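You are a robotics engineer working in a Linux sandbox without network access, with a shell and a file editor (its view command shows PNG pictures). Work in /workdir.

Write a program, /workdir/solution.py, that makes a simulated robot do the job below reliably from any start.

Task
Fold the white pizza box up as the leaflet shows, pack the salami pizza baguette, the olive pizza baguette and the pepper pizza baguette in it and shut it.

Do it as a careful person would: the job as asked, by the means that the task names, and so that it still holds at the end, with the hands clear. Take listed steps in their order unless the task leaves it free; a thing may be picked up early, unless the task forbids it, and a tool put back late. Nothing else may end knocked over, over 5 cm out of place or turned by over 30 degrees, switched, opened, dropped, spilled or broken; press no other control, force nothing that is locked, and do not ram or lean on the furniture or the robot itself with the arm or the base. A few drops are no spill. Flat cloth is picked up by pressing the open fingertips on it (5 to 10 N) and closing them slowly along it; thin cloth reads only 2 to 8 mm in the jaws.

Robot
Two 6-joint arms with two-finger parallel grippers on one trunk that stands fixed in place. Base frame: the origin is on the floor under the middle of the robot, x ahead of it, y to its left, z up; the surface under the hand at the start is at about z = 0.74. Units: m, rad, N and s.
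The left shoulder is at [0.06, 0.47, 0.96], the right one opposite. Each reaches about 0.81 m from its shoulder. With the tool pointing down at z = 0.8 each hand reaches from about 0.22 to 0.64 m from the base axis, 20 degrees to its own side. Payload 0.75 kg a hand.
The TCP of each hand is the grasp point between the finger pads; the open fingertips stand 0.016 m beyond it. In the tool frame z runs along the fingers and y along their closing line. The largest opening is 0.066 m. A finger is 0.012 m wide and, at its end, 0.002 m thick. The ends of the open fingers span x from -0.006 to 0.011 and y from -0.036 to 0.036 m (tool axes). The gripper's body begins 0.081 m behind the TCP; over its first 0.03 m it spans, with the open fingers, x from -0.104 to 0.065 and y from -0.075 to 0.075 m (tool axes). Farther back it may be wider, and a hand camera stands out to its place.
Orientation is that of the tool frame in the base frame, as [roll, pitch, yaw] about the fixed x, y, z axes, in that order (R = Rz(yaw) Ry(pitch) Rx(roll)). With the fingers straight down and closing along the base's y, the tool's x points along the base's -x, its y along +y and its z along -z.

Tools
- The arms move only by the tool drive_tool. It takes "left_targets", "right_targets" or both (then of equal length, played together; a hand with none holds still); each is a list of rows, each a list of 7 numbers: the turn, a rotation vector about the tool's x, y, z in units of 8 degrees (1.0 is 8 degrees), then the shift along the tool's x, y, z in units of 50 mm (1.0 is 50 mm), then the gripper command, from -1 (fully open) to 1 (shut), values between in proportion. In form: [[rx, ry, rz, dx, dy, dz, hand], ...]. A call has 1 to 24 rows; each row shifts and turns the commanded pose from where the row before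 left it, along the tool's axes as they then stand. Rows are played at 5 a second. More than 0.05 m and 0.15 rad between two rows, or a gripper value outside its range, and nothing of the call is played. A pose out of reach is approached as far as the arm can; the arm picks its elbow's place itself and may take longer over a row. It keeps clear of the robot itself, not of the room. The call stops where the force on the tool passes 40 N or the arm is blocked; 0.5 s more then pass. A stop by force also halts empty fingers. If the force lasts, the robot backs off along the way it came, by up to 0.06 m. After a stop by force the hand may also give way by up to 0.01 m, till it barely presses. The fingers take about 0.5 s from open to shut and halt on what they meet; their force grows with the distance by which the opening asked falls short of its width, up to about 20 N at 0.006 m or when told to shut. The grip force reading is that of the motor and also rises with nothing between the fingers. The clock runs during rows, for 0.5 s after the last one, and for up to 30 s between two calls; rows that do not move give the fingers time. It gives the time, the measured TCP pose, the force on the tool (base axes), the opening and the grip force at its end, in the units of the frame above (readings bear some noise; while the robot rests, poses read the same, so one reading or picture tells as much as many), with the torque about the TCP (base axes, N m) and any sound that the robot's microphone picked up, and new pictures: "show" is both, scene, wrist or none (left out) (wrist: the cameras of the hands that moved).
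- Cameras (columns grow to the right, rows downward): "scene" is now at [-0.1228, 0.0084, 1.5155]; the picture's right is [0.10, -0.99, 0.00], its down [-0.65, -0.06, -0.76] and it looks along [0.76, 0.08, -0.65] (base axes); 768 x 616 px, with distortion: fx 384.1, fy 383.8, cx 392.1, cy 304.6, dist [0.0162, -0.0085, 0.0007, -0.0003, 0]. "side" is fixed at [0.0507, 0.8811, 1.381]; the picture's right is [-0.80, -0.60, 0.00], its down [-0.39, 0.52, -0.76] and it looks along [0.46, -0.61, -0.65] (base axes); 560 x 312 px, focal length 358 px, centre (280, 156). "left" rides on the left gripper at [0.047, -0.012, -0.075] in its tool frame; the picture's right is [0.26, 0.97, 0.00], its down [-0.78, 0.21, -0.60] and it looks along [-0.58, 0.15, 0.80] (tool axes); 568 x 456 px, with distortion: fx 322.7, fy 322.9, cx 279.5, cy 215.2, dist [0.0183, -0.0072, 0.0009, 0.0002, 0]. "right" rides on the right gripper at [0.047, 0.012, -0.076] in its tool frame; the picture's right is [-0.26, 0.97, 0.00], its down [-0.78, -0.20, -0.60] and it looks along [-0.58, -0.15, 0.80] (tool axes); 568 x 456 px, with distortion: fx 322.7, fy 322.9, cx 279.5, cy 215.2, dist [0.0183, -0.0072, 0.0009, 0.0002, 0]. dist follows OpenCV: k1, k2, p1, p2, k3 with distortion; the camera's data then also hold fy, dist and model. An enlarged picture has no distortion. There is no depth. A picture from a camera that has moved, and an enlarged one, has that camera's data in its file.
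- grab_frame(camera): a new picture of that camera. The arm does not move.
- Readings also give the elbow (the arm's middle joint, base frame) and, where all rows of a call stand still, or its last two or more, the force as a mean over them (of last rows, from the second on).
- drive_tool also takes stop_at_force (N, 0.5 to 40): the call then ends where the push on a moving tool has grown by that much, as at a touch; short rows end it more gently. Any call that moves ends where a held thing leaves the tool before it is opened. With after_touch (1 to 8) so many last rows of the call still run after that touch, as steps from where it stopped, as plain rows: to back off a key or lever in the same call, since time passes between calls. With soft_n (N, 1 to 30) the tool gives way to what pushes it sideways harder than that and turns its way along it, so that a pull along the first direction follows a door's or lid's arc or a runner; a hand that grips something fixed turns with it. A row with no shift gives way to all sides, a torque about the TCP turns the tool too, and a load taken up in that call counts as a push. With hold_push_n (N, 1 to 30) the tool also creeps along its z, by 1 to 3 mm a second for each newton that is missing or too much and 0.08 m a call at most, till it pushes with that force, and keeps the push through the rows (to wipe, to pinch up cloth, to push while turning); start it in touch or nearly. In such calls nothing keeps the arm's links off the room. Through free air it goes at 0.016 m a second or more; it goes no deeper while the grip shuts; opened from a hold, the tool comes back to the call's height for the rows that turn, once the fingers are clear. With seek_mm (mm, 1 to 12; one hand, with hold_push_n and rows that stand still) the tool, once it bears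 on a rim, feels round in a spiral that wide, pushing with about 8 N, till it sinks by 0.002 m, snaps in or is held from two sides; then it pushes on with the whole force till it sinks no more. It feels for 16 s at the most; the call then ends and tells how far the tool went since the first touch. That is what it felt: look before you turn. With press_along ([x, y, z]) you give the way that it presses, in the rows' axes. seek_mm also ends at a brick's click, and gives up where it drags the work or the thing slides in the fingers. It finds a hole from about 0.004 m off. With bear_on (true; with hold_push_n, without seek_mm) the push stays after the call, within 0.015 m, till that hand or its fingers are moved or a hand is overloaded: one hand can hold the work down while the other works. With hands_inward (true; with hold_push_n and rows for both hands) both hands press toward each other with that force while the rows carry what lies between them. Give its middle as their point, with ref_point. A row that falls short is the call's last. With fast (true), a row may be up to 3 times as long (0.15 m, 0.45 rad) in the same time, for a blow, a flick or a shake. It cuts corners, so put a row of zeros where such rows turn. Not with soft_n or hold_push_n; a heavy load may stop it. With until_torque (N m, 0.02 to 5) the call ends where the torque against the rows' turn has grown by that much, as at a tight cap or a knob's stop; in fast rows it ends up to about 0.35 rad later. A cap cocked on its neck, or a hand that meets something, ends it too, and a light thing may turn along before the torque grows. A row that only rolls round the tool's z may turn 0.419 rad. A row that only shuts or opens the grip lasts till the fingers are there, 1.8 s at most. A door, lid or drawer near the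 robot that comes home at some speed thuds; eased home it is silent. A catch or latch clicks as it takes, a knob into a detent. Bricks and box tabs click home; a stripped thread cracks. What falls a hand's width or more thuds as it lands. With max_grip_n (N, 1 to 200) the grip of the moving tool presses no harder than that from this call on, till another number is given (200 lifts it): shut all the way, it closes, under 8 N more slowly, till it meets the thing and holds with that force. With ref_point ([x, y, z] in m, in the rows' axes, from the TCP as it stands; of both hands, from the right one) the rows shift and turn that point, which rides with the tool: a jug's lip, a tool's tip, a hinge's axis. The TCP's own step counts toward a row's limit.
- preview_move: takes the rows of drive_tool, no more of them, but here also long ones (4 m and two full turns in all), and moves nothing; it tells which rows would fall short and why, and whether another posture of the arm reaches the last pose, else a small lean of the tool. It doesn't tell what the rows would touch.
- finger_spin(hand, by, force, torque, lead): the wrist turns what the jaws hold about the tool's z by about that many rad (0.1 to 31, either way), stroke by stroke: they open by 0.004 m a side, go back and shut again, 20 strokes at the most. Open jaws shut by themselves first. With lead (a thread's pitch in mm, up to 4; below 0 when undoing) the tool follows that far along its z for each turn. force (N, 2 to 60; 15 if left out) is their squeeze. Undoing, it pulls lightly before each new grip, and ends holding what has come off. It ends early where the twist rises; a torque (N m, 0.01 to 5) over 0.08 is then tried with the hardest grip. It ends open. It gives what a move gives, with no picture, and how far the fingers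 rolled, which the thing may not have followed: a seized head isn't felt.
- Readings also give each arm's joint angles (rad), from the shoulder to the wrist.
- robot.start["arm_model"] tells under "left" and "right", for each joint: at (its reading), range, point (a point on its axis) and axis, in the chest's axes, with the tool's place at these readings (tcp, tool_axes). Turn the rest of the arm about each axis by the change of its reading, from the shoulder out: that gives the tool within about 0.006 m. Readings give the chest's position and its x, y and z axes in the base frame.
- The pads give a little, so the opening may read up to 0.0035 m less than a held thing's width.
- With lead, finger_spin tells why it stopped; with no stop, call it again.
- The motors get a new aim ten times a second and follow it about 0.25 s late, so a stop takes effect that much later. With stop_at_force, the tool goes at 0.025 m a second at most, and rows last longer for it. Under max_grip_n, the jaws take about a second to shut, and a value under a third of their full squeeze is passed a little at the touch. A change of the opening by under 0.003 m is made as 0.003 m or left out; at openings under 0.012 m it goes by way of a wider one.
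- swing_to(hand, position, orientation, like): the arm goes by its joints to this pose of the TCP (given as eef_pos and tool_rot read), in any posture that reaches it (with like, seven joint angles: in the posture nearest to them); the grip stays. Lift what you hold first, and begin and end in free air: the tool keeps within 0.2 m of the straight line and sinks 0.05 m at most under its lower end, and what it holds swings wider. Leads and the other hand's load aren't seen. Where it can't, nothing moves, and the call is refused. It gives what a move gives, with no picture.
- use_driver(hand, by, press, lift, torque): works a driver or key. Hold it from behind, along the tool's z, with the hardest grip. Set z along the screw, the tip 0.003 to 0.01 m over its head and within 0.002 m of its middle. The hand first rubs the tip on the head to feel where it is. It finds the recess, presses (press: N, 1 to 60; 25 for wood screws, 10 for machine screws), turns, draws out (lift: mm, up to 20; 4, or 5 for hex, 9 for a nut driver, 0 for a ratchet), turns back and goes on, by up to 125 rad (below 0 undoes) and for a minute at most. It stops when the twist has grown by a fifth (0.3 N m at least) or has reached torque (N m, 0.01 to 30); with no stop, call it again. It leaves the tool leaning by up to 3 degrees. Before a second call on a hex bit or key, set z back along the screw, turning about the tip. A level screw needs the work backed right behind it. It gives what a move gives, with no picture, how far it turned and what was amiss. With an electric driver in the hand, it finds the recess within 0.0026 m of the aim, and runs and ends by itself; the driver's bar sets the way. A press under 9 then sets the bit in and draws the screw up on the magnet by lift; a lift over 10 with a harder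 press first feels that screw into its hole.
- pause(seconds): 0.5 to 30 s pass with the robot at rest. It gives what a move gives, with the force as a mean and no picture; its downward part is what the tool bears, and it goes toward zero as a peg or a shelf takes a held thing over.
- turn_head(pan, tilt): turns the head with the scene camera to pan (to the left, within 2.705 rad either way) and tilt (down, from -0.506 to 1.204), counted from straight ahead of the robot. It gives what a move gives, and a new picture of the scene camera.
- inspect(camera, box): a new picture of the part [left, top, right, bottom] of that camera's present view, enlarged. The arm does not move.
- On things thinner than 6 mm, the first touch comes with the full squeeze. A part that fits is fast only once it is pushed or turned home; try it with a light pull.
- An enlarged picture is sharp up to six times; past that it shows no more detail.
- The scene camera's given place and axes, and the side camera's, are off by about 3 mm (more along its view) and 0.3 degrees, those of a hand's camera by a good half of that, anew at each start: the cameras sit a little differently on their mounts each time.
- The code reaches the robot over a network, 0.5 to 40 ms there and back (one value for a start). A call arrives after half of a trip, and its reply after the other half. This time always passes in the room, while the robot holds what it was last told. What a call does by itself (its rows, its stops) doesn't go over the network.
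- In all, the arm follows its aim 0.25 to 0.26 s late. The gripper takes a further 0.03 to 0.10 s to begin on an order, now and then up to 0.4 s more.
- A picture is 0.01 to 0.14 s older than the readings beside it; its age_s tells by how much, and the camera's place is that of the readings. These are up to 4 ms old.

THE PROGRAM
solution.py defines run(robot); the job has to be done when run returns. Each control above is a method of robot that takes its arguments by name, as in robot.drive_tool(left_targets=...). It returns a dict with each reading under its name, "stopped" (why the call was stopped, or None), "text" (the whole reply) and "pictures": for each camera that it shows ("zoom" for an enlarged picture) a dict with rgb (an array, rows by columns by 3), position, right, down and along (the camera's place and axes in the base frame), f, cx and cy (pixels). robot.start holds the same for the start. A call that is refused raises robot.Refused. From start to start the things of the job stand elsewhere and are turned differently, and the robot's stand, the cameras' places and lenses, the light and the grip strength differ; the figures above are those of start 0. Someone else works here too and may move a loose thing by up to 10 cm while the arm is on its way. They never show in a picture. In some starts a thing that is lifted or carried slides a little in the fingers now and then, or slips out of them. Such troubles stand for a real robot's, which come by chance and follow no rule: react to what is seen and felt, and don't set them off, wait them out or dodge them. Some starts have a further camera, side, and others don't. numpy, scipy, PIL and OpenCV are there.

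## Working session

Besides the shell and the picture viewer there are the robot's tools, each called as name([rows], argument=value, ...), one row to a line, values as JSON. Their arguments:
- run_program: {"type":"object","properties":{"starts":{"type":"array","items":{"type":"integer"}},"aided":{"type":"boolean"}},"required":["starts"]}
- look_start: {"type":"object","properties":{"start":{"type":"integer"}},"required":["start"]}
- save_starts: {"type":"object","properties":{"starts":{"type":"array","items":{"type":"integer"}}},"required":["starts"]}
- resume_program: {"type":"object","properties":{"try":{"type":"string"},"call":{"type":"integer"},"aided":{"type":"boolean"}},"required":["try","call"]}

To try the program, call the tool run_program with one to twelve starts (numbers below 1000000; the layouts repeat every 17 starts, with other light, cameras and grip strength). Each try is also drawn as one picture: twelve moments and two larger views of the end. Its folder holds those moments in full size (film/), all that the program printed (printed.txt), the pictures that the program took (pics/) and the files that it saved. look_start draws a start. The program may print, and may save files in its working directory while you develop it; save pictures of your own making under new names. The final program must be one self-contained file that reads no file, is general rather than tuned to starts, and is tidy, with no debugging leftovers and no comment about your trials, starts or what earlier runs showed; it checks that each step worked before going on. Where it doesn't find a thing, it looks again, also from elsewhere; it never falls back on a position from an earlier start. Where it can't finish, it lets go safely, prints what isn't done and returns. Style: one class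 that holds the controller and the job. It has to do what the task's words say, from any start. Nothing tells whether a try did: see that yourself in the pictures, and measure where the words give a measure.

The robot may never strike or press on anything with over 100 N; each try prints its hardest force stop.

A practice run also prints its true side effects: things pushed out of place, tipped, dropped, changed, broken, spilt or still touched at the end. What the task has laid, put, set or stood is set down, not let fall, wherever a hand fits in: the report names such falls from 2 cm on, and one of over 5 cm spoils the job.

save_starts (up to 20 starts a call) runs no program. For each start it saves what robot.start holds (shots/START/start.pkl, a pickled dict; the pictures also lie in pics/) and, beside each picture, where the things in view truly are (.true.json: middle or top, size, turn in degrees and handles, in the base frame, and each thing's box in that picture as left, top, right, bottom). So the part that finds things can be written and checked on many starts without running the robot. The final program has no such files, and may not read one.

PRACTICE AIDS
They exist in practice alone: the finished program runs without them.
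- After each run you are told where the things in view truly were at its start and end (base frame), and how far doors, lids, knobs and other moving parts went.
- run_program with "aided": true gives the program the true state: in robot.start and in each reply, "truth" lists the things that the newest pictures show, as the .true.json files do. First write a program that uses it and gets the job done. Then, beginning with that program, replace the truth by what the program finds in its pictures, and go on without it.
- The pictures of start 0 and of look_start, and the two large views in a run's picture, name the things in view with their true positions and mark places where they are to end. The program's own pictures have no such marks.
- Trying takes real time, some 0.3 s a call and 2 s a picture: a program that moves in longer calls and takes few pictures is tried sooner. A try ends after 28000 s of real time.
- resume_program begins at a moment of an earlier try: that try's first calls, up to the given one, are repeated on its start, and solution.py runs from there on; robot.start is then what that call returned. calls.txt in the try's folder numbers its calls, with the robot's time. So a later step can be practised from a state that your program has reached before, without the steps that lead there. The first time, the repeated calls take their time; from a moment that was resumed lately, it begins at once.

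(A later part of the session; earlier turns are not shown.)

```bash
cd /workdir && sed -n '/== 6/,/== 9/p' runs/077_start83/log.txt | cut -c1-220 | head -90
```

```text
 313   856  == 6 raise the lid
 313   856  raise_lid
 313   856   hold_box [410. 166.]
 313   856    take right [-106.  -45.   28.] 0.027
 313   856     approach right [-106.  -45.   28.]
 315   864        . r 35 at [-107.2  -86.2   67.7] off [-0.7 -1.   2.1] 0.3° w 28.3/27 F [ -7. -10.   4.] 
 316   864      LOOK ok 0.80 (0.2s) box [409. 189.] 3.0 err [-1.1  4.1] 0.4 |NS 88/89 FS 90/89 NB 85/84 FB 85/84 NF 95/90 FF 95/90 FW 87/90 WT 87/80!! IW 88/100!! 
 317   864      HAND right FAIL 0.63 (1.2s) tip moved [0. 0. 0.] joints [-0.   0.1 -0.1  1.4 -2.8  2. ] base [-7.5  0.1  1.4]
 318   866        . r 1 at [-107.3  -86.    65.3] off [-0.8 -0.8 -0.2] 0.2° w 28.3/27 F [1. 2. 2.] 
 319   868        . r 5 at [-105.9  -45.1   30.1] off [ 0.6 -0.1  2.1] 0.4° w 28.3/27 F [ -6. -11.   6.] 
 320   868        . r 1 at [-105.1  -43.9   29.5] off [1.4 1.1 1.5] 1.2° w 28.3/27 F [-1. -1. 10.] 
 321   869        . r 1 at [-105.1  -43.5   30.4] off [1.4 1.5 2.4] 0.7° w 28.3/27 F [0. 0. 8.] 
 322   870        . r 1 at [-105.6  -44.1   29.6] off [0.9 0.9 1.6] 1.0° w 28.7/27 F [-2. -1.  9.] 
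 322   870     pinch right
 323   871        . r 5 at [-104.2  -45.    30.2] off [2.3 0.  2.2] 0.4° w 2.5/0 F [-0.  1.  8.] 
 324   872      . r 1 at [-103.1  -42.8   30.2] off [3.4 2.2 5.2] 0.9° w 2.5/0 F [ -7. -13.  11.] 
 325   872    LOOK ok 0.87 (0.2s) box [417. 185.] -1.2 err [-0.7  4.5] 0.4 |NS 90/91 FS 89/89 NB 86/84 FB 85/84 NF 95/90 FF 95/90 FW 86/90 WT 87/82 IW 88/97!! 
 326   873      . r 1 at [-109.4  -47.7   30.1] off [1.6 0.4 2.1] 0.7° w 2.3/0 F [ 7. 11. -4.] 
 326   873    carry [410. 166.]
 327   874       . r 3 at [-118.4  -66.7   30.4] off [-1.8  2.5  2.4] 0.6° w 2.1/0 F [ 7. 11. -4.] 
 328   875      . r 1 at [-111.6  -45.7   30.7] off [-0.7  2.5  5.7] 0.9° w 2.1/0 F [-3. -6.  9.] 
 329   875    LOOK ok 0.88 (0.2s) box [403. 172.] 2.8 err [-1.1  4.4] 0.1 |NS 91/91 FS 88/89 NB 85/84 FB 85/84 NF 95/90 FF 94/90 FW 86/90 WT 87/82 IW 88/97!! 
 329   875   approach left [-40. 402.  56.] [-40. 384. 111.]
 330   879      . l 16 at [-38.8 384.5 110.5] off [ 1.2  0.4 -0.4] 0.6° w 44.6/45 F [2. 1. 3.] 
 331   879    LOOK ok 0.92 (0.2s) box [403. 171.] 2.7 err [-2.  4.] 0.3 |NS 92/91 FS 87/? NB 84/84 FB 85/? NF 95/90 FF 94/90 FW 87/90 WT 87/82 IW 88/97!! LID -3/-1 
 332   879    HAND left ok 0.88 (1.3s) tip moved [ 0.1  0.  -0.1] joints [-0.1  0.   0.3  0.1  0.5  5.2] base [1.8 3.2 1.4]
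 333   881      . l 1 at [-38.9 384.4 109.8] off [ 1.1  0.3 -1.1] 0.7° w 44.6/45 F [-4. -4.  1.] 
 334   883      . l 5 at [-38.5 402.1  57. ] off [1.5 0.  1.1] 0.2° w 44.6/45 F [-4. -5.  4.] 
 335   883      . l 1 at [-38.7 402.   55.7] off [ 1.3 -0.  -0.2] 0.3° w 44.6/45 F [2. 2. 2.] 
 336   885     . r 5 at [-93.2 -48.6  84.6] off [-2.5 -0.1 -3.6] 0.6° w 1.9/0 F [ -9. -11.   2.] 
 337   887     . l 8 at [-35.6 371.1  21.4] off [ 4.4  6.1 -0.5] 1.1° w 44.3/45 F [-0.  9.  5.] 
 338   889     . r 6 at [-106.9  -45.8   30.6] off [-1.   2.6  5.6] 0.9° w 2.1/0 F [-1. -4.  9.] 
 339   892     . l 16 at [-30.  347.7 123.7] off [ 1.8  0.4 -3.2] 0.5° w 2.1/0 F [-4. -8.  1.] 
 339   892   carry [410. 170.]
 341   900      . l 30 at [-29.8  13.8 249.9] off [ 2.1 -1.  -0.4] 0.7° w 2.1/0 F [-3.  9. -2.] 
 341   900      . r 30 at [-102.6  -39.1   30.4] off [-1.9  6.   5.4] 0.6° w 1.9/0 F [ -6. -11.  12.] 
 342   900     . l 3 at [-36.7 -13.9 235.3] off [ 3.3 -0.8  0.3] 0.6° w 1.9/0 F [-3. 10.  0.] 
 345   925     . l 14 at [-38.2 212.3 248.9] off [ 1.8 -1.   3.2] 0.9° w 2.1/0 F [6. 1. 6.] 
 345   925   let_go left 0.04 0.05
 346   926      . l 3 at [-38.4 212.7 248.5] off [ 1.6 -0.6  2.8] 0.9° w 40.1/40 F [4. 0. 2.] max_grip_n
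 347   927      . l 3 at [-57.4 228.8 288.5] off [ 1.4 -0.4 -0.7] 0.5° w 40.1/40 F [ 1. -1. -6.] 
 348   931     . l 15 at [-102.   434.5  312.5] off [-1.3 -0.3  2.3] 0.4° w 40.1/40 F [-6. -4. -6.] 
 350   931   LOOK ok 0.85 (1.5s) box [408. 176.] 0.8 err [-2.7  3.9] 0.1 |NS 91/90 FS 88/89 NB 90/90 FB 90/90 NF 95/90 FF 95/90 FW 87/90 WT 87/83 IW 88/96!! BW 39/38 LID 13/? 
 351   933  CHECKPOINT 7 call 351
 351   933  == 7 fold the near wing in
 351   933  fold_wing near
 351   933   -- -1 raise the lid
 351   933   hold_box [410. 170.]
 352   933    LOOK ok 0.89 (0.2s) box [408. 176.] 0.8 err [-2.5  4. ] 0.1 |NS 91/90 FS 88/89 NB 90/90 FB 90/90 NF 95/90 FF 95/90 FW 87/90 WT 87/83 IW 88/96!! BW 39/38 LID 14/? 
 352   933   take left [-125.  244.  165.] 0.04
 352   933    approach left [-125.  244.  165.]
 353   937       . l 15 at [-152.1  271.8  203.1] off [-0.8 -1.4 -1. ] 0.6° w 40.1/40 F [4. 5. 2.] 
 354   937     LOOK ok 0.88 (0.2s) box [408. 176.] 0.8 err [-2.6  4.1] 0.2 |NS 91/90 FS 88/? NB 90/90 FB 90/? NF 95/90 FF 95/90 FW 87/90 WT 87/83 IW 88/96!! BW 39/38 LID 14/15 
 355   937     HAND left ok 0.85 (1.3s) tip moved [-0.1  0.1  0.5] joints [-0.1  0.1  0.2  0.1  0.5  5.1] base [1.7 3.1 1.7]
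 356   939       . l 1 at [-152.6  271.1  202.9] off [-1.3 -2.2 -1.2] 0.5° w 40.1/40 F [-0.  2.  3.] 
 357   941       . l 5 at [-127.2  242.9  164.2] off [-1.7 -1.5 -0.9] 0.3° w 40.1/40 F [-2.  2.  5.] 
 358   942       . l 1 at [-127.4  243.2  162.8] off [-1.9 -1.2 -2.3] 0.4° w 40.1/40 F [-5. -3. -2.] 
 359   942       . l 1 at [-126.8  243.   163.7] off [-1.3 -1.3 -1.3] 0.5° w 40.1/40 F [-5. -6. -1.] 
 360   943       . l 1 at [-125.6  244.3  164.6] off [-0.1 -0.1 -0.4] 0.4° w 40.1/40 F [ 2. -2. -7.] 
 360   943    pinch left
 361   945       . l 5 at [-124.9  245.   166.2] off [0.6 0.6 1.2] 0.3° w 1.9/0 F [-0. -2.  0.] 
 361   945   crease left 1.15 151 95 50
 363   954      . l 38 at [-78.9 240.1 169.5] off [ 1.6  4.4 -2.1] 2.4° w 2.3/0 F [-10.   3.   0.] 
 369  1009      . l 14 at [-97.6 227.8 177.7] off [ 1.8  1.9 -1.3] 0.4° w 1.9/0 F [9. 1. 1.] 
 369  1009   let_go left 0.024 0.075
 370  1011      . l 3 at [-98.  227.7 177.6] off [ 1.5  1.8 -1.4] 0.3° w 23.9/24 F [ 5. -0. -1.] max_grip_n
 371  1012      . l 3 at [-97.2 239.1 249.6] off [-0.9  1.1 -3.4] 0.6° w 23.9/24 F [ 1. -2. -5.] 
 372  1016     . l 19 at [-94.6 428.5 312.7] off [-1.  -1.4  2.2] 0.6° w 29.8/30 F [-3. -1.  1.] 
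 375  1016   LOOK ok 0.89 (1.6s) box [410. 176.] 0.8 err [-2.4  4.1] 0.3 |NS 90/90 FS 88/89 NB 90/90 FB 90/90 NF 95/90 FF 95/90 FW 87/89 WT 87/83 IW 88/96!! BW 35/34 LID 13/? NW 87/? FL -3/-4 
 376  1019  CHECKPOINT 8 call 376
 376  1019  == 8 fold the far wing in
 376  1019  fold_wing far
 376  1019   -- -1 raise the lid
 376  1019   hold_box [410. 170.]
 377  1019    LOOK ok 0.89 (0.2s) box [410. 176.] 0.8 err [-2.3  4.1] 0.3 |NS 90/90 FS 88/89 NB 90/90 FB 90/90 NF 95/90 FF 95/90 FW 87/89 WT 87/83 IW 88/96!! BW 35/34 LID 14/? NW 87/? FL -3/-4 
 377  1019   take left [125. 257. 154.] 0.04
 377  1019    approach left [125. 257. 154.]
 378  1024       . l 22 at [128.6 291.6 195.3] off [ 2.7 -1.5  0.3] 0.7° w 39.0/40 F [-7. -1.  1.] 
 379  1024     LOOK ok 0.89 (0.2s) box [410. 176.] 0.8 err [-2.4  4.1] 0.1 |NS 90/90 FS 88/? NB 90/90 FB 90/? NF 95/90 FF 95/90 FW 87/90 WT 87/83 IW 88/96!! BW 35/34 LID 14/15 NW 87/? FL -3/-4 
 380  1024     HAND left FAIL 0.65 (1.2s) tip moved [0. 0. 0.] joints [-0.1  0.1  0.2  0.1  0.5  5.1] base [1.7 3.1 1.7]
 381  1026       . l 1 at [128.6 291.8 194.8] off [ 2.7 -1.3 -0.2] 0.7° w 39.0/40 F [-6. -2.  0.] 
 382  1028       . l 5 at [126.2 256.1 152.2] off [ 0.7 -0.5 -1.7] 0.2° w 39.0/40 F [3. 1. 2.] 
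 383  1028       . l 1 at [126.  255.7 152.4] off [ 0.5 -0.8 -1.5] 0.2° w 39.0/40 F [ 7.  2. -2.] 
 384  1029       . l 1 at [125.8 255.7 152.5] off [ 0.3 -0.9 -1.4] 0.2° w 39.0/40 F [ 8.  1. -2.] 
 385  1030       . l 1 at [125.1 255.8 153. ] off [-0.4 -0.8 -0.9] 0.4° w 39.0/40 F [10.  2. -3.] 
 385  1030    pinch left
 386  1032       . l 5 at [124.3 255.8 152.8] off [-1.2 -0.8 -1.1] 0.4° w 1.9/0 F [ 7.  1. -0.] 
 386  1032   crease left 1.54 151 95 50
 386  1032      . l 38 at [124.3 255.8 152.8] off [-1.2 -0.8 -1.1] 0.4° w 1.9/0 F [ 7.  1. -0.] 
 386  1032  MISS the left arm doesn't reach < play < play < follow < crease < fold_wing
```

```bash
cd /workdir && cat dry2.py | head -120; sed -n '/== 8/,$p' runs/077_start83/log.txt | grep -E "MISS|LOOK ok|take left|crease" | cut -c1-260 | head -40
```

```text
"""dry run of job.py on a perfect robot: python3 dry2.py layouts..."""
import sys,pickle,json,glob,traceback,collections
from job import *
import job,boxm
np.set_printoptions(precision=0,suppress=True,linewidth=190)
EDGE={0:.352,7:.345,13:.35}
class Dry(BoxPacker):
    def __init__(s,i):
        st=pickle.load(open('/workdir/shots/%d/start.pkl'%i,'rb'));s.i=i;s.init=True
        T={t['name']:t for f in glob.glob('/workdir/shots/%s/pics/*.true.json'%i) for t in (lambda j:j if isinstance(j,list) else j['things'])(json.load(open(f)))}
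        super().__init__(SimpleNamespace(start=st));s.init=False
        c,B=boxm.true_box(T);s.state[BOX]=(*c,np.radians(heading(B[:,0])))
        t=T.get('baking tray',{'centre':[.543,-.168],'yaw':90});s.tray0=[vec(*t['centre'][:2],.74),t['yaw']%180-90];s.food={}
        for k,n in enumerate(SLOTS):
            t=T.get(n+' pizza baguette',{'centre':[.463+.08*k,-.168],'yaw':90});s.food[n]=(vec(*t['centre'][:2],.74),t['yaw']%180)
        s.worst={};s.notes=[];s.rows=0
        for a in s.arms: a.pinched=False
    def note(s,k,v,limit):
        st=[f.name for f in traceback.extract_stack() if f.filename.endswith('job.py') and f.name not in('run','attempt','<lambda>','follow','shift','set_jaws','arrive','crease','approach','take','press_down','hold_open_box','clear_view','let_go','pinch')]
        k=('/'.join(st[-2:] if st[-1] in('travel','carry') else st[-1:]),k)
        if v<limit: s.worst[k]=min(s.worst.get(k,9e9),v)
    def joints(s,a): return super().joints(a) if s.init else a.aim
    def call(s,*a,**k): return {}
    def regain(s,a): a.adrift=False
    def width(s,a): return 0.05 if getattr(s,'jam',0) and a is s.left and 0.02<a.opening<0.055 else 0.047 if a.opening==0 and getattr(s,'loaded',0) else (0.002 if a.pinched else 0) if a.opening==0 else a.opening
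    def check_pinch(s,a): a.pinched=True
    def raise_side(s,side):
        s.jam=s.angle(side+' side')<24 or (side=='far' and s.angle('far side')<9);super().raise_side(side)
    def roll_wall(s,*a): super().roll_wall(*a);s.jam=False
    def let_go(s,a,*x,**k): a.pinched=False;super().let_go(a,*x,**k)
    def play(s,arms,courses,**k):
        s.heard='click click'
        for n,ts in enumerate(zip(*courses)):
            s.rows+=1
            for a,(q,w) in zip(arms,ts):
                j=np.degrees(np.abs(q-a.aim)).max();s.note(a.name[0]+' jump',-j,-22)
                a.aim=q;a.opening=w
                m=np.degrees(np.minimum(q-JOINT_RANGE[0],JOINT_RANGE[1]-q));m[2]-=14;m[4]-=4*(q[4]<1);s.note('%s q%d'%(a.name[0],m.argmin()),m.min(),2.5)
            if n%2 and n<len(courses[0])-1: continue
            B=[s.body(a,a.aim,a.opening) for a in s.arms]
            s.note('hands',cKDTree(B[0]).query(B[1],distance_upper_bound=.03)[0].min()*1000,20)
            for a in arms: s.note(a.name[0]+' room',s.room_gap(B[a is s.right][2*len(FINGER):])*1000,10)
        return True
    def look(s,arm=None): s.unseen.clear()
    def find_box(s): pass
    def zoom_on(s,*a): pass
    def hand_view(s,a): pass
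    def measure_table(s,v):
        s.edge=EDGE.get(s.i,.293);s.find_food();s.free=s.free[0],max(s.free[0]+0.70,s.card_points()[:,1].max()+0.015)
    def find_food(s):
        s.tray=list(s.tray0);s.free=s.tray[0][1]+np.abs(Rz(s.tray[1])[1,:2])@TRAY[:2],s.free[1]
        return dict(s.food)
    def sight_baguette(s,v,p,y,h=0): return p,y
    def is_packed(s,k): return k in s.placed
    def drag_tray(s,shift):
        def pd(*a,**k):
            s.food={k:(p+shift*s.on_tray(p),y) for k,(p,y) in s.food.items()};s.tray0[0]=s.tray0[0]+shift
        s.press_down=pd;super().drag_tray(shift);del s.press_down;s.notes.append('tray %s'%(shift[:2]*1000))
    def grasp_baguette(s,a,p,y,pitch): s.loaded=1;s.notes.append('%s%d'%(a.name[0],pitch));super().grasp_baguette(a,p,y,pitch)
    def pack(s,kind): super().pack(kind);s.loaded=0;s.food[kind]=(s.to_room((SLOTS[kind],0,0)),90)
    def carry(s,place,*a,**k): s.notes.append('%s'%(np.array(place)*1000));super().carry(place,*a,**k)
    def travel(s,a,q,w,**k):
        try: super().travel(a,q,w,**k)
        except RuntimeError:
            s.notes.append('\n   from %s gap %.0f to %s gap %.0f room %.0f'%(np.degrees(a.aim),s.gaps(a,[(a.aim,w)])[0]*1000,np.degrees(q),s.gaps(a,[(q,w)])[0]*1000,s.room_gap(s.body(a,q,w))*1000));raise
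    def back_off(s): raise SystemError(traceback.format_exc().split('\n')[-12:])
def one(i):
    s=Dry(i);err=''
    try: s.run()
    except SystemError as e: err='FAIL '+' < '.join(l.split(' in ')[-1] for l in e.args[0] if ' in ' in l)
    return 'L%d rows %d %s %s\n   %s'%(i,s.rows,' '.join(s.notes),err,'; '.join('%s %s %.0f'%(*k,v) for k,v in s.worst.items()))
if __name__=='__main__':
    from multiprocessing import Pool
    for r in Pool(2).map(one,[int(a) for a in sys.argv[1:]] or range(17),1): print(r)
 377  1019    LOOK ok 0.89 (0.2s) box [410. 176.] 0.8 err [-2.3  4.1] 0.3 |NS 90/90 FS 88/89 NB 90/90 FB 90/90 NF 95/90 FF 95/90 FW 87/89 WT 87/83 IW 88/96!! BW 35/34 LID 14/? NW 87/? FL -3/-4 
 377  1019   take left [125. 257. 154.] 0.04
 379  1024     LOOK ok 0.89 (0.2s) box [410. 176.] 0.8 err [-2.4  4.1] 0.1 |NS 90/90 FS 88/? NB 90/90 FB 90/? NF 95/90 FF 95/90 FW 87/90 WT 87/83 IW 88/96!! BW 35/34 LID 14/15 NW 87/? FL -3/-4 
 386  1032   crease left 1.54 151 95 50
 386  1032  MISS the left arm doesn't reach < play < play < follow < crease < fold_wing
 395  1051    LOOK ok 0.91 (5.5s) box [415. 169.] 2.0 err [-0.9  5.1] 0.0 |NS 88/? FS 90/? NB 93/90 FB 91/? NF 96/? FF 95/? FW 87/? WT 88/? IW 88/? BW 33/34 LID 15/14 NW 86/88 FL -3/-4 
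 396  1051    LOOK ok 0.89 (0.2s) box [415. 168.] 2.0 err [-1.3  4.5] 0.0 |NS 89/? FS 90/? NB 91/90 FB 90/? NF 96/? FF 95/? FW 87/? WT 88/? IW 88/? BW 33/34 LID 15/14 NW 87/88 FL -3/-4 
 399  1065      LOOK ok 0.88 (0.2s) box [414. 168.] 1.9 err [-1.7  4.2] 0.2 |NS 89/90 FS 89/89 NB 91/90 FB 90/90 NF 96/90 FF 95/? FW 87/89 WT 88/84 IW 88/95!! BW 34/34 LID 14/? NW 87/? FL -3/-4 
 408  1075    LOOK ok 0.90 (0.2s) box [420. 165.] -1.5 err [-1.7  5.3] -0.0 |NS 91/90 FS 88/89 NB 92/90 FB 91/90 NF 96/90 FF 94/? FW 85/89 WT 88/85 IW 88/94 BW 36/34 LID 11/? NW 87/87 FL -3/-4 
 408  1075   take left [125. 259. 152.] 0.04
 410  1080     LOOK ok 0.88 (0.2s) box [420. 166.] -1.6 err [-1.8  5.5] 0.0 |NS 91/90 FS 88/89 NB 92/90 FB 92/? NF 96/90 FF 93/? FW 85/89 WT 88/85 IW 88/94 BW 37/34 LID 10/13 NW 87/? FL -3/-4 
 417  1088   crease left 1.58 151 95 50
 417  1088  MISS the left arm doesn't reach < play < play < follow < crease < fold_wing
 426  1107    LOOK ok 0.92 (4.5s) box [424. 158.] 0.8 err [-0.3  4.4] 0.8 |NS 88/? FS 91/? NB 93/? FB 91/? NF 97/? FF 95/? FW 86/? WT 94/? IW 95/? BW 32/? LID 14/13 NW 86/87 FWi 3/2 FL -3/-4 
 427  1107    LOOK ok 0.84 (0.2s) box [423. 158.] 0.7 err [-0.6  3.9] 0.7 |NS 89/? FS 91/? NB 92/? FB 90/? NF 97/? FF 95/? FW 87/? WT 95/? IW 95/? BW 32/? LID 15/13 NW 87/87 FWi 4/2 FL -2/-4 
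 430  1120      LOOK ok 0.87 (0.2s) box [422. 158.] 0.6 err [-1.5  4. ] 0.2 |NS 90/90 FS 89/89 NB 91/90 FB 90/90 NF 97/90!! FF 95/? FW 87/89 WT 95/85!! IW 95/94 BW 33/34 LID 13/? NW 87/? FL -3/-4 
 439  1128    LOOK ok 0.89 (0.2s) box [424. 156.] 0.2 err [-1.3  4.2] 0.2 |NS 91/91 FS 89/89 NB 91/90 FB 90/90 NF 97/90!! FF 95/? FW 87/89 WT 94/85!! IW 95/94 BW 34/34 LID 13/? NW 87/87 FL -3/-4 
 443  1131    LOOK ok 0.90 (0.2s) box [413. 167.] -0.2 err [-1.9  3.8] 0.0 |NS 91/90 FS 89/89 NB 90/90 FB 90/90 NF 97/90!! FF 95/? FW 87/90 WT 94/85!! IW 95/94 BW 34/34 LID 12/? NW 87/87 FL -3/-4 
 443  1131   take left [125. 262. 149.] 0.04
 445  1137     LOOK ok 0.89 (0.2s) box [413. 168.] -0.4 err [-2.2  4. ] 0.2 |NS 90/90 FS 88/89 NB 90/90 FB 90/? NF 97/90!! FF 95/? FW 87/90 WT 94/85!! IW 94/94 BW 34/34 LID 12/13 NW 87/? FL -3/-4 
 452  1145   crease left 1.76 151 95 50
 452  1145  MISS the left arm doesn't reach < play < play < follow < crease < fold_wing
 461  1164    LOOK ok 0.94 (5.3s) box [416. 163.] 0.8 err [-0.5  4.3] 0.8 |NS 88/? FS 91/? NB 93/? FB 91/? NF 95/? FF 95/? FW 86/? WT 105/? IW 84/? BW 33/? LID 14/13 NW 86/87 FWi 3/1 FL -2/-4 
 462  1164    LOOK ok 0.88 (0.2s) box [416. 163.] 0.8 err [-1.2  3.7] 0.8 |NS 89/? FS 90/? NB 92/? FB 90/? NF 95/? FF 95/? FW 86/? WT 105/? IW 84/? BW 32/? LID 14/13 NW 87/87 FL -3/-4 
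 465  1178      LOOK ok 0.90 (0.2s) box [415. 163.] 0.7 err [-1.4  3.8] 0.2 |NS 89/90 FS 90/89 NB 91/90 FB 90/90 NF 95/90 FF 94/? FW 87/89 WT 105/86!! IW 84/94!! BW 33/34 LID 13/? NW 87/? FL -3/-4 
 473  1186    LOOK ok 0.93 (0.2s) box [418. 164.] 0.3 err [-1.6  4. ] 0.3 |NS 90/90 FS 89/89 NB 91/90 FB 90/90 NF 95/90 FF 96/? FW 87/89 WT 105/86!! IW 84/94!! BW 33/34 LID 13/? NW 87/87 FL -3/-4 
 473  1186   take left [125. 262. 149.] 0.04
 475  1191     LOOK ok 0.90 (0.2s) box [418. 165.] 0.1 err [-2.  4.] 0.1 |NS 90/90 FS 89/89 NB 90/90 FB 90/? NF 95/90 FF 95/? FW 87/89 WT 105/86!! IW 84/94!! BW 34/34 LID 12/12 NW 87/? FL -3/-4 
 482  1198   crease left 1.99 151 95 50
 482  1198  MISS the left arm doesn't reach < play < play < follow < crease < fold_wing
 491  1218    LOOK ok 0.91 (4.9s) box [423. 157.] 1.3 err [-0.3  4.5] 0.3 |NS 87/? FS 91/? NB 93/? FB 91/? NF 76/? FF 95/? FW 86/? WT 106/? IW 84/? BW 32/? LID 14/12 NW 86/87 FL -3/-4 
 492  1218    LOOK ok 0.83 (0.2s) box [423. 156.] 1.2 err [-0.5  4.1] 0.2 |NS 88/? FS 91/? NB 92/? FB 90/? NF 78/? FF 95/? FW 86/? WT 106/? IW 84/? BW 32/? LID 14/12 NW 87/87 FWi 3/1 FL -2/-4 
 495  1231      LOOK ok 0.89 (0.2s) box [422. 156.] 1.1 err [-1.   4.1] 0.1 |NS 89/90 FS 90/89 NB 91/90 FB 90/90 NF 78/90!! FF 93/? FW 87/89 WT 106/86!! IW 84/93!! BW 32/34 LID 13/? NW 87/? FL -3/-4 
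 504  1240    LOOK ok 0.92 (0.2s) box [424. 156.] 0.8 err [-1.3  4.4] 0.2 |NS 90/90 FS 89/89 NB 91/90 FB 90/90 NF 78/90!! FF 95/? FW 86/89 WT 106/86!! IW 84/93!! BW 33/34 LID 12/? NW 87/87 FL -3/-4 
 508  1243    LOOK ok 0.89 (0.2s) box [413. 170.] -0.1 err [-2.1  4.3] 0.2 |NS 91/90 FS 88/89 NB 91/90 FB 90/90 NF 78/90!! FF 95/? FW 87/89 WT 106/86!! IW 84/93!! BW 35/34 LID 11/? NW 87/87 FL -3/-4 
 508  1243   take left [125. 262. 149.] 0.04
 510  1249     LOOK ok 0.89 (0.2s) box [412. 171.] -0.2 err [-2.1  4.3] 0.1 |NS 91/90 FS 88/89 NB 90/90 FB 90/? NF 78/90!! FF 95/? FW 87/90 WT 105/86!! IW 83/93!! BW 35/34 LID 11/12 NW 87/? FL -3/-5 
 517  1256   crease left 1.23 151 95 50
 517  1256  MISS the left arm doesn't reach < play < play < follow < crease < fold_wing
 526  1276    LOOK ok 0.92 (6.0s) box [415. 164.] 0.8 err [-1.1  4.1] -0.2 |NS 88/? FS 90/? NB 93/? FB 91/? NF 95/? FF 98/? FW 88/? WT 71/? IW 32/? BW 33/? LID 13/12 NW 86/87 FL -4/-5 
```

```bash
cd /workdir && cat src/c_see.py
```

```text
    # ---- The box as the filter has it ----

    def box_frame(self, state=None):
        place = (self.state if state is None else state)[BOX]
        return place[:3], rotmat((0, 0, place[3]))

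    def angles(self, state=None):
        return dict(zip(HINGE, np.degrees((self.state if state is None else state)[ANGLES])))

    def angle(self, hinge):
        return self.angles()[hinge]

    def to_room(self, point):
        origin, turn = self.box_frame()
        return origin + np.asarray(point) @ turn.T

    def to_box(self, point):
        origin, turn = self.box_frame()
        return (point - origin) @ turn

    def room_frames(self, state):
        """The turns and shifts of all panels, from the flat drawing to the room."""
        origin, turn = self.box_frame(state)
        turns, shifts = map(np.array, zip(*panel_frames(self.angles(state)).values()))
        return turn @ turns, origin + shifts @ turn.T

    def card_points(self, without=()):
        turns, shifts = self.room_frames(self.state)
        points = np.einsum("nij,nj->ni", turns[CARD_PANEL], CARD_POINT) + shifts[CARD_PANEL]
        return points[~np.isin(CARD_PANEL, [NAMES.index(name) for name in without])]

    def forget(self, indices, doubt):
        self.doubt[indices, :] = self.doubt[:, indices] = 0
        self.doubt[indices, indices] = np.square(doubt)

    def expect(self, angles, felt=False):
        """Note where hinges should stand now. The next look searches for them, unless it was felt."""
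        for hinge, angle in angles.items():
            self.state[HINGE[hinge]] = self.resting[NAMES.index(hinge) - 1] = np.radians(angle)
        if not felt:
            self.unseen.update(angles)

    # ---- Seeing ----

    def make_view(self, picture, arm=None):
        """A picture with its white balanced on the card, and what stuff it shows where."""
        rgb = cv2.GaussianBlur(picture["rgb"].astype("f4"), (0, 0), 0.7) + 4
        bright = rgb[rgb[..., 2] >= np.percentile(rgb[..., 2], 94)]
        rgb /= np.median(bright, 0)
        red, green, blue = rgb.transpose(2, 0, 1)
        dark = cv2.morphologyEx((rgb.max(2) < 0.36).astype("u1"), cv2.MORPH_OPEN, disc(4))
        axes = np.array([picture["right"], picture["down"], picture["along"]]).T
        view = SimpleNamespace(
            picture=picture, arm=arm, rgb=rgb, level=np.log(blue), maps={},
            card=((red < 1.52 * blue) & (blue > 0.3)).astype("f4"),
            wood=((red > 1.5 * blue) & (red < 1.65 * green) & (red > 0.35)).astype("f4"),
            sauce=np.clip(np.log(red / green) / 0.6 - 0.6, 0, 1),
            hidden=cv2.dilate(dark, disc(2)).astype("f4"),
            place=np.array(picture["position"]), axes=Rotation.from_matrix(axes).as_matrix())
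        if arm:
            view.q = self.joints(arm)
            point, tool = arm_frames(arm.name, view.q)[:2]
            view.place, view.axes = (view.place - point) @ tool, tool.T @ view.axes
        return view

    def camera(self, view, state):
        """The camera's true place and axes, and the twist of it that each state entry causes."""
        linear, angular = np.zeros((2, len(state), 3))
        if view.arm:
            mine = ARM[view.arm.name]
            q = view.q + state[mine[:6]] + state[JITTER]
            point, tool, joint_axes, origins = arm_frames(view.arm.name, q)
            base, mount = state[mine[6:9]], mine[9:]
            place, axes = point + base + tool @ view.place, tool @ view.axes
            for joints in (mine[:6], JITTER):
                linear[joints], angular[joints] = np.cross(origins + base, joint_axes), joint_axes
            linear[mine[6:9]], mounts = np.eye(3), [mount]
        else:
            place, axes, mounts = view.place, view.axes, [HEAD, JITTER]
        for mount in mounts:
            place, axes = place + axes @ state[mount[:3]], axes @ rotmat(state[mount[3:]])
            linear[mount[:3]] = angular[mount[3:]] = axes.T
            linear[mount[3:]] = np.cross(place, axes.T)
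        return place, axes, np.hstack([linear, angular])

    def visible_edges(self, view, state):
        """The rim points at which white card should end in the picture, and the way across."""
        camera = self.camera(view, state)
        turns, shifts = self.room_frames(state)
        point = np.einsum("nij,nj->ni", turns[RIM_PANEL], RIM_POINT) + shifts[RIM_PANEL]
        out, face = np.einsum("nij,nj->ni", turns[RIM_PANEL], RIM_OUT), turns[RIM_PANEL, :, 2]
        ray = unit(point - camera[0])
        facing, cut_facing = -(face * ray).sum(1), -(out * ray).sum(1)
        face = face * np.sign(facing)[:, None]
        point = point + face * CARD / 2
        beyond = unit(out * np.abs(facing)[:, None] - face * cut_facing[:, None])
        rays = (np.vstack([point, point + 0.006 * beyond]) - camera[0]) @ turns
        eye = np.einsum("pi,pij->pj", camera[0] - shifts, turns)[:, None]
        share = -eye[..., 2] / (rays[..., 2] + 1e-12)
        met = (panel_at(eye + share[..., None] * rays) == np.arange(len(NAMES))[:, None]) & (share > 0)
        first, behind = np.split(np.where(met, share, 9).min(0), 2)
        depth = (point - camera[0]) @ camera[1][:, 2]
        shown = (depth > 0.03) & ((1 - first) * depth < 0.005) & ((1 - behind) * depth < 0.008)
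        shown &= RIM_CUT & (cut_facing > 0.2) | (behind == 9) & (np.abs(facing) > 0.12)
        point, beyond, along = point[shown], beyond[shown], np.cross(out, face)[shown]
        pixel, ahead, past = (project(view.picture, camera, point + 1e-4 * d) for d in (0, along, beyond))
        across = unit(ahead - pixel)[:, ::-1] * (1, -1)
        across *= np.sign((across * (past - pixel)).sum(1))[:, None]
        return SimpleNamespace(point=point, pixel=pixel, across=across, panel=RIM_PANEL[shown],
                               camera=camera, turns=turns, shifts=shifts)

    def evidence(self, view, pixel, across, slack):
        """For each edge point: 1 if the picture has such an edge within the slack, below 0 if not."""
        if slack not in view.maps:
            dx, dy = (cv2.Sobel(view.level, -1, *order, scale=1 / 8) for order in ((1, 0), (0, 1)))
            size, maps = np.hypot(dx, dy), []
            grid = np.dstack(np.meshgrid(*map(np.arange, size.shape[::-1]))).astype("f4")
            inner = grid + 2.5 * np.dstack([dx, dy]) / (size[..., None] + 1e-9)
            strength = np.clip(size / 0.06 - 0.4, 0, 1) * cv2.remap(view.card, inner, None, 0)
            for way in np.arange(16) * np.pi / 8:
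                aligned = -(dx * np.cos(way) + dy * np.sin(way)) > 0.88 * size
                found = cv2.dilate(strength * aligned * (1 - view.hidden), disc(slack))
                found = cv2.GaussianBlur(found, (0, 0), 0.4 * slack)
                maps.append(np.pad(found - 0.45 * (1 - view.hidden), 1))
            view.maps[slack] = np.array(maps)
        maps = view.maps[slack]
        way = np.round(np.arctan2(across[..., 1], across[..., 0]) * 8 / np.pi).astype(int) % 16
        cell = np.clip(pixel + 1.5, 0, (maps.shape[2] - 1, maps.shape[1] - 1)).astype(int)
        return maps[way, cell[..., 1], cell[..., 0]] / 0.55

    def likeliest(self, view, states, slack, costs=0):
        edges = (self.visible_edges(view, state) for state in states)
        scores = [self.evidence(view, e.pixel, e.across, slack).sum() for e in edges]
        return states[np.argmax(np.array(scores) - costs)]

    def search_place(self, view, state, reach, swing, size):
        """Slide and turn the whole box over a grid and return the state that suits best."""
        edges = self.visible_edges(view, state)
        thin = max(1, int(size / 0.003))
        points, across = edges.point[::thin] - state[BOX[:3]], edges.across[::thin]
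        grid = np.r_[-reach, steps(-reach, reach, size)]
        slides = np.array(list(product(grid, grid, [0])))
        slack = max(2, round(0.6 * size * view.picture["f"]))
        best = -np.inf
        for yaw in np.r_[-swing, steps(-swing, swing, 220 * size)]:
            moved = state[BOX[:3]] + slides[:, None] + points @ Rz(yaw).T
            pixels = project(view.picture, edges.camera, moved)
            scores = self.evidence(view, pixels, across @ Rz(-yaw)[:2, :2].T, slack).sum(1)
            if scores.max() > best:
                best, change = scores.max(), np.r_[slides[scores.argmax()], np.radians(yaw)]
        state = state.copy()
        state[BOX] += change
        return state

    def search_angles(self, view, state, expected):
        """Swing each freshly moved hinge through its range, also with its child held level."""
        if self.unseen.issuperset(FRONT):
            curls = [list(front_angles(*curl).values()) for curl in product(range(30, 91, 6), range(60, 181, 30))]
            states = np.tile(state, (len(curls) + 1, 1))
            states[1:, [HINGE[hinge] for hinge in FRONT]] = np.radians(curls)
            state = self.likeliest(view, states, 3, 3 * np.abs(states - expected)[:, ANGLES].sum(1))
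        hinges = [hinge for hinge in HINGE if hinge in self.unseen]
        pairs = [(PANELS[hinge][0], hinge) for hinge in hinges[::-1] if PANELS[hinge][0] in hinges]
        for hinge, child in [(hinge, None) for hinge in hinges] + pairs * 2:
            for first, second in [(hinge, child)] + [(child, None)] * bool(child):
                size = 1.5 if "lid" in carried_by(first) and not second else 4
                options = np.radians(np.arange(-3, 125, size))
                states = np.tile(state, (len(options), 1))
                states[:, HINGE[first]] = options
                if second:
                    states[:, HINGE[second]] += state[HINGE[first]] - options
                away = np.abs(states - expected)[:, ANGLES].sum(1)
                state = self.likeliest(view, np.vstack([state, states]), 3,
                                       np.r_[np.abs(state - expected)[ANGLES].sum(), away] * 3)
        return state

    def refine(self, view, state, prior, radii):
        """Pull the edges onto the picture's. Returns the state, its doubt and the share that fits."""
        sure = np.linalg.inv(self.doubt)
        for radius in radii:
            edges = self.visible_edges(view, state)
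            offsets = np.arange(-radius - 3, radius + 3.1, 0.5)
            pixels = edges.pixel[:, None] + edges.across[:, None] * offsets[:, None]
            level, free = sample(view.level, pixels), sample(view.hidden, pixels, 1) < 0.5
            drop = (level[:, 4:-8] - level[:, 8:-4]) * (sample(view.card, pixels[:, :-12]) > 0.5)
            drop *= free[:, :-12] & free[:, 12:]
            peak = (np.minimum(drop, 0.2 + 0.2 * drop) * (1 - 0.4 * (offsets[6:-6] / radius)**2)).argmax(1)
            light = np.exp(level)
            fall = np.maximum(light[:, :-1] - light[:, 1:], 0)**2
            fall *= np.abs(offsets[1:] - 0.25 - offsets[6 + peak, None]) < 2.5
            miss = fall @ (offsets[1:] - 0.25) / (fall.sum(1) + 1e-12)
            found = drop[np.arange(len(peak)), peak] > 0.09
            weight = found / (1 + (miss / max(0.8, radius / 3))**2)**2
            jacobian = self.edge_jacobian(view, state, edges, edges.pixel, edges.across)
            total = sure + jacobian.T @ (jacobian * weight[:, None])
            state = state + np.linalg.solve(total, jacobian.T @ (weight * miss) - sure @ (state - prior))
        fits = (found & (np.abs(miss) < 1.5))[free.all(1)]
        return state, np.linalg.inv(total), fits.sum() / max(len(fits), 40)

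    def edge_jacobian(self, view, state, edges, pixel, across):
        """How many pixels each edge point moves across its edge with each entry of the state."""
        place, axes, camera_twists = edges.camera
        seen = (edges.point - place) @ axes
        slope = np.c_[across, -(across * seen[:, :2]).sum(1) / seen[:, 2]]
        slope = slope @ axes.T * view.picture["f"] / seen[:, 2:]
        lever = np.c_[slope, np.cross(edges.point, slope)]
        jacobian = -lever @ camera_twists.T
        jacobian[:, BOX[:3]] = slope
        jacobian[:, BOX[3]] = np.cross(edges.point - state[BOX[:3]], slope)[:, 2]
        for number, (_, pivot, axis, _) in list(enumerate(PANELS.values()))[1:]:
            axis = edges.turns[number] @ vec(*axis, 0)
            pivot = edges.turns[number] @ vec(*pivot, 0) + edges.shifts[number]
            moved = lever @ np.r_[np.cross(pivot, axis), axis]
            jacobian[:, ANGLES[number - 1]] = moved * CARRIES[edges.panel, number - 1]
        return jacobian

    def fit_box(self, view, reach, least):
        """Find the box and its hinges in a view of the scene camera. Returns whether it fits."""
        self.state[JITTER] = 0
        self.forget(JITTER, [0.0003] * 3 + [0.0002] * 3)
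        self.forget(BOX[[0, 1, 3]], (0.02, 0.02, 0.1))
        loose = {name for hinge in self.unseen for name in carried_by(hinge)}
        loose = np.array([hinge in loose for hinge in HINGE])
        self.forget(ANGLES, np.where(loose, 0.2, 0.05))
        state = self.state.copy()
        state[ANGLES] = np.where(loose, state[ANGLES], self.resting)
        if reach > 0.03:
            state = self.search_place(view, state, reach, 36, max(0.008, reach / 24))
        state = self.search_place(view, state, 0.021, 6, 0.003)
        starts = [state] + [self.search_angles(view, state, self.state)] * bool(self.unseen)
        fits = [self.refine(view, start, start, (9, 6, 4, 3, 2, 2)) for start in starts]
        state, doubt, share = fits[-1] if fits[-1][2] > fits[0][2] + 0.015 else fits[0]
        least *= 0.7 if self.lid_slope() > 150 else 1
        if share > least:
            self.state, self.doubt, self.unseen = state, doubt, set()
            self.resting = np.where(loose | (doubt[ANGLES, ANGLES] < 0.02**2), state[ANGLES], self.resting)
        return share > least

    def fit_hand(self, view):
        """Learn an arm's errors from how its camera sees the box. Returns whether it fits."""
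        self.state[JITTER] = 0
        self.forget(JITTER, np.radians([0.06, 0.08, 0.08, 0.25, 0.25, 0.25]))
        spread = np.linalg.cholesky(self.doubt + 1e-14 * np.eye(len(self.state)))
        state = self.state
        for count, scale, slack in ((300, 1, 14), (100, 0.4, 8)):
            guesses = state + scale * self.random.standard_normal((count, len(state))) @ spread.T
            state = self.likeliest(view, np.vstack([state, guesses]), slack)
        state, doubt, share = self.refine(view, state, self.state, (18, 12, 8, 5, 3, 2, 2))
        if share > 0.7:
            self.state, self.doubt = state, doubt
        return share > 0.7

    def zoom_on(self, points, margin):
        """An enlarged view from the scene camera that holds these points of the room."""
        scene = self.scene
        camera = np.array(scene["position"]), np.array([scene["right"], scene["down"], scene["along"]]).T
        corners = margin * np.array(list(product((-1, 1), (-1, 1), [0])))
        pixels = project(scene, camera, (points[:, None] + corners).reshape(-1, 3))
        box = np.clip([pixels.min(0), pixels.max(0)], 0, scene["rgb"].shape[1::-1]).astype(int)
        reply = self.call("inspect", camera="scene", box=box.ravel().tolist())
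        return self.make_view(reply["pictures"]["zoom"])

    def hand_view(self, arm):
        return self.make_view(self.call("grab_frame", camera=arm.name)["pictures"][arm.name], arm)

    def look(self, arm=None):
        """See where the box is, near its last place or farther off, and check an arm against it."""
        if not any(self.fit_box(self.zoom_on(self.card_points(), reach + 0.03), reach, least)
                   for reach, least in ((0.02, 0.75), (0.13, 0.55))):
            raise RuntimeError("the box can't be made out")
        if arm:
            self.fit_hand(self.hand_view(arm))

    def find_box(self):
        """Search the whole table for the box, with the head turned other ways if need be."""
        for pan, tilt in ((0.2, 0.9), (0.55, 0.9), (-0.15, 0.9), (0.2, 0.7)):
            self.scene = self.call("turn_head", pan=pan, tilt=tilt)["pictures"]["scene"]
            if self.fit_box(self.zoom_on(self.card_points(), 0.25), 0.25, 0.6):
                return self.look()
        raise RuntimeError("the box is not to be found")

    def from_above(self, view, image, xs, ys, height):
        """An image of the view redrawn on a level grid: rows follow x and columns y."""
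        points = np.stack(np.meshgrid(xs, ys, [self.state[BOX[2]] + height], indexing="ij"), -1)
        pixels = project(view.picture, self.camera(view, self.state), points[:, :, 0])
        return cv2.remap(image, pixels.astype("f4"), None, cv2.INTER_LINEAR)

    def measure_table(self, view):
        """Find the table's near edge, and how far the table is free past both ends of the blank."""
        xs, ys = np.arange(0.2, 0.7, 0.002), self.state[BOX[1]] + np.arange(-0.5, 0.7, 0.002)
        red = self.from_above(view, view.rgb[..., 0].copy(), xs, ys, 0) + 1e-3
        wood = self.from_above(view, view.wood, xs, ys, 0) > 0.5
        cells = np.stack(np.meshgrid(xs, ys, [0], indexing="ij"), -1)[:, :, 0]
        blank = cv2.dilate((panel_at(self.to_box(cells)) >= 0).astype("u1"), disc(6)) > 0
        rise = gaussian_filter1d(np.log(red), 1, 0, order=1)
        rise = (np.minimum(rise, 0.1) * (np.roll(wood, -4, 0) & ~blank)).sum(1) / (~blank).sum(1)
        rise[xs > self.state[BOX[0]] - 0.05] = 0
        peaks = (rise > 0.5 * rise.max()) & (rise >= np.roll(rise, 1)) & (rise >= np.roll(rise, -1))
        self.edge = xs[peaks][-1]
        taken = ~(wood | blank) & (xs[:, None] > self.edge + 0.012) & (xs[:, None] < self.edge + 0.28)
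        blocked, middle = taken.sum(0) > 8, self.to_room((0, 0.1, 0))[1]
        self.free = (max(ys[blocked & (ys < middle)], default=ys[0]),
                     min(ys[blocked & (ys > middle)], default=ys[-1]))

    def outlines(self, view, image, shape, middle, reach, yaws, height, cell=0.002):
        """Where the image is bright just inside a shape and dark outside: (score, point, yaw), best first."""
        grid = np.arange(-reach - shape[0], reach + shape[0], cell)
        top = self.from_above(view, image, middle[0] + grid, middle[1] + grid, height)
        span = np.arange(-round(1.3 * shape[0] / cell), round(1.3 * shape[0] / cell) + 1) * cell
        local, scores = np.stack(np.meshgrid(span, span, indexing="ij"), -1), []
        for yaw in yaws:
            distance = outside(local @ Rz(yaw)[:2, :2], shape)
            inner, outer = (np.exp(-((distance - at) / 0.003)**2) for at in (-0.003, 0.005))
            scores.append(cv2.filter2D(top, -1, (inner / inner.sum() - outer / outer.sum()).astype("f4")))
        best, near = np.max(scores, 0), np.abs(grid) <= reach
        peaks = np.argwhere((best >= cv2.dilate(best, disc(0.03 / cell))) & near & near[:, None])
        found = [(best[i, j], vec(middle[0] + grid[i], middle[1] + grid[j], self.state[BOX[2]]),
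                  yaws[np.argmax([score[i, j] for score in scores])]) for i, j in peaks]
        return sorted(found, key=lambda match: -match[0])

    def find_food(self):
        """The baguettes by kind as (point, yaw), and the tray under or beside them."""
        middle = vec(0.5, (self.free[0] + self.state[BOX[1]]) / 2 - 0.04, self.state[BOX[2]])
        view, food = self.zoom_on(middle + np.outer((-1, 1), (0, 0.12, 0)), 0.24), {}
        matches = self.outlines(view, view.sauce, SAUCE, middle, 0.32, np.arange(0, 180, 4), SAUCE_HEIGHT)
        for score, point, yaw in matches:
            spots = np.array(list(product(np.arange(-0.055, 0.055, 0.001), np.arange(-0.012, 0.012, 0.001),
                                          [SAUCE_HEIGHT])))
            pixels = project(view.picture, self.camera(view, self.state), point + spots @ Rz(yaw).T)
            red, green, blue = (sample(view.rgb[..., k], pixels) for k in range(3))
            cheese = np.mean((green > 1.3 * blue) & (red < 1.4 * green))
            light = red / np.percentile(red, 80)
            toppings = {"salami": np.mean(red > 2 * green) / 0.48, "olive": np.mean(light < 0.35) / 0.13,
                        "pepper": np.mean((green > red) & (green > 1.3 * blue) & (light < 0.75)) / 0.15}
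            if score > 0.27 and cheese > 0.1:
                food.setdefault(max(toppings, key=toppings.get), (point, yaw))
        around = self.tray[0] if self.tray else vec(0.5, self.free[0] - 0.1)
        score, *tray = self.outlines(view, 1 - view.wood, TRAY, around, 0.14, np.arange(-40, 41, 2), 0.01)[0]
        self.tray = tray if score > 0.3 else None
        if self.tray:
            self.free = tray[0][1] + np.abs(Rz(tray[1])[1, :2]) @ TRAY[:2], self.free[1]
        return food
```

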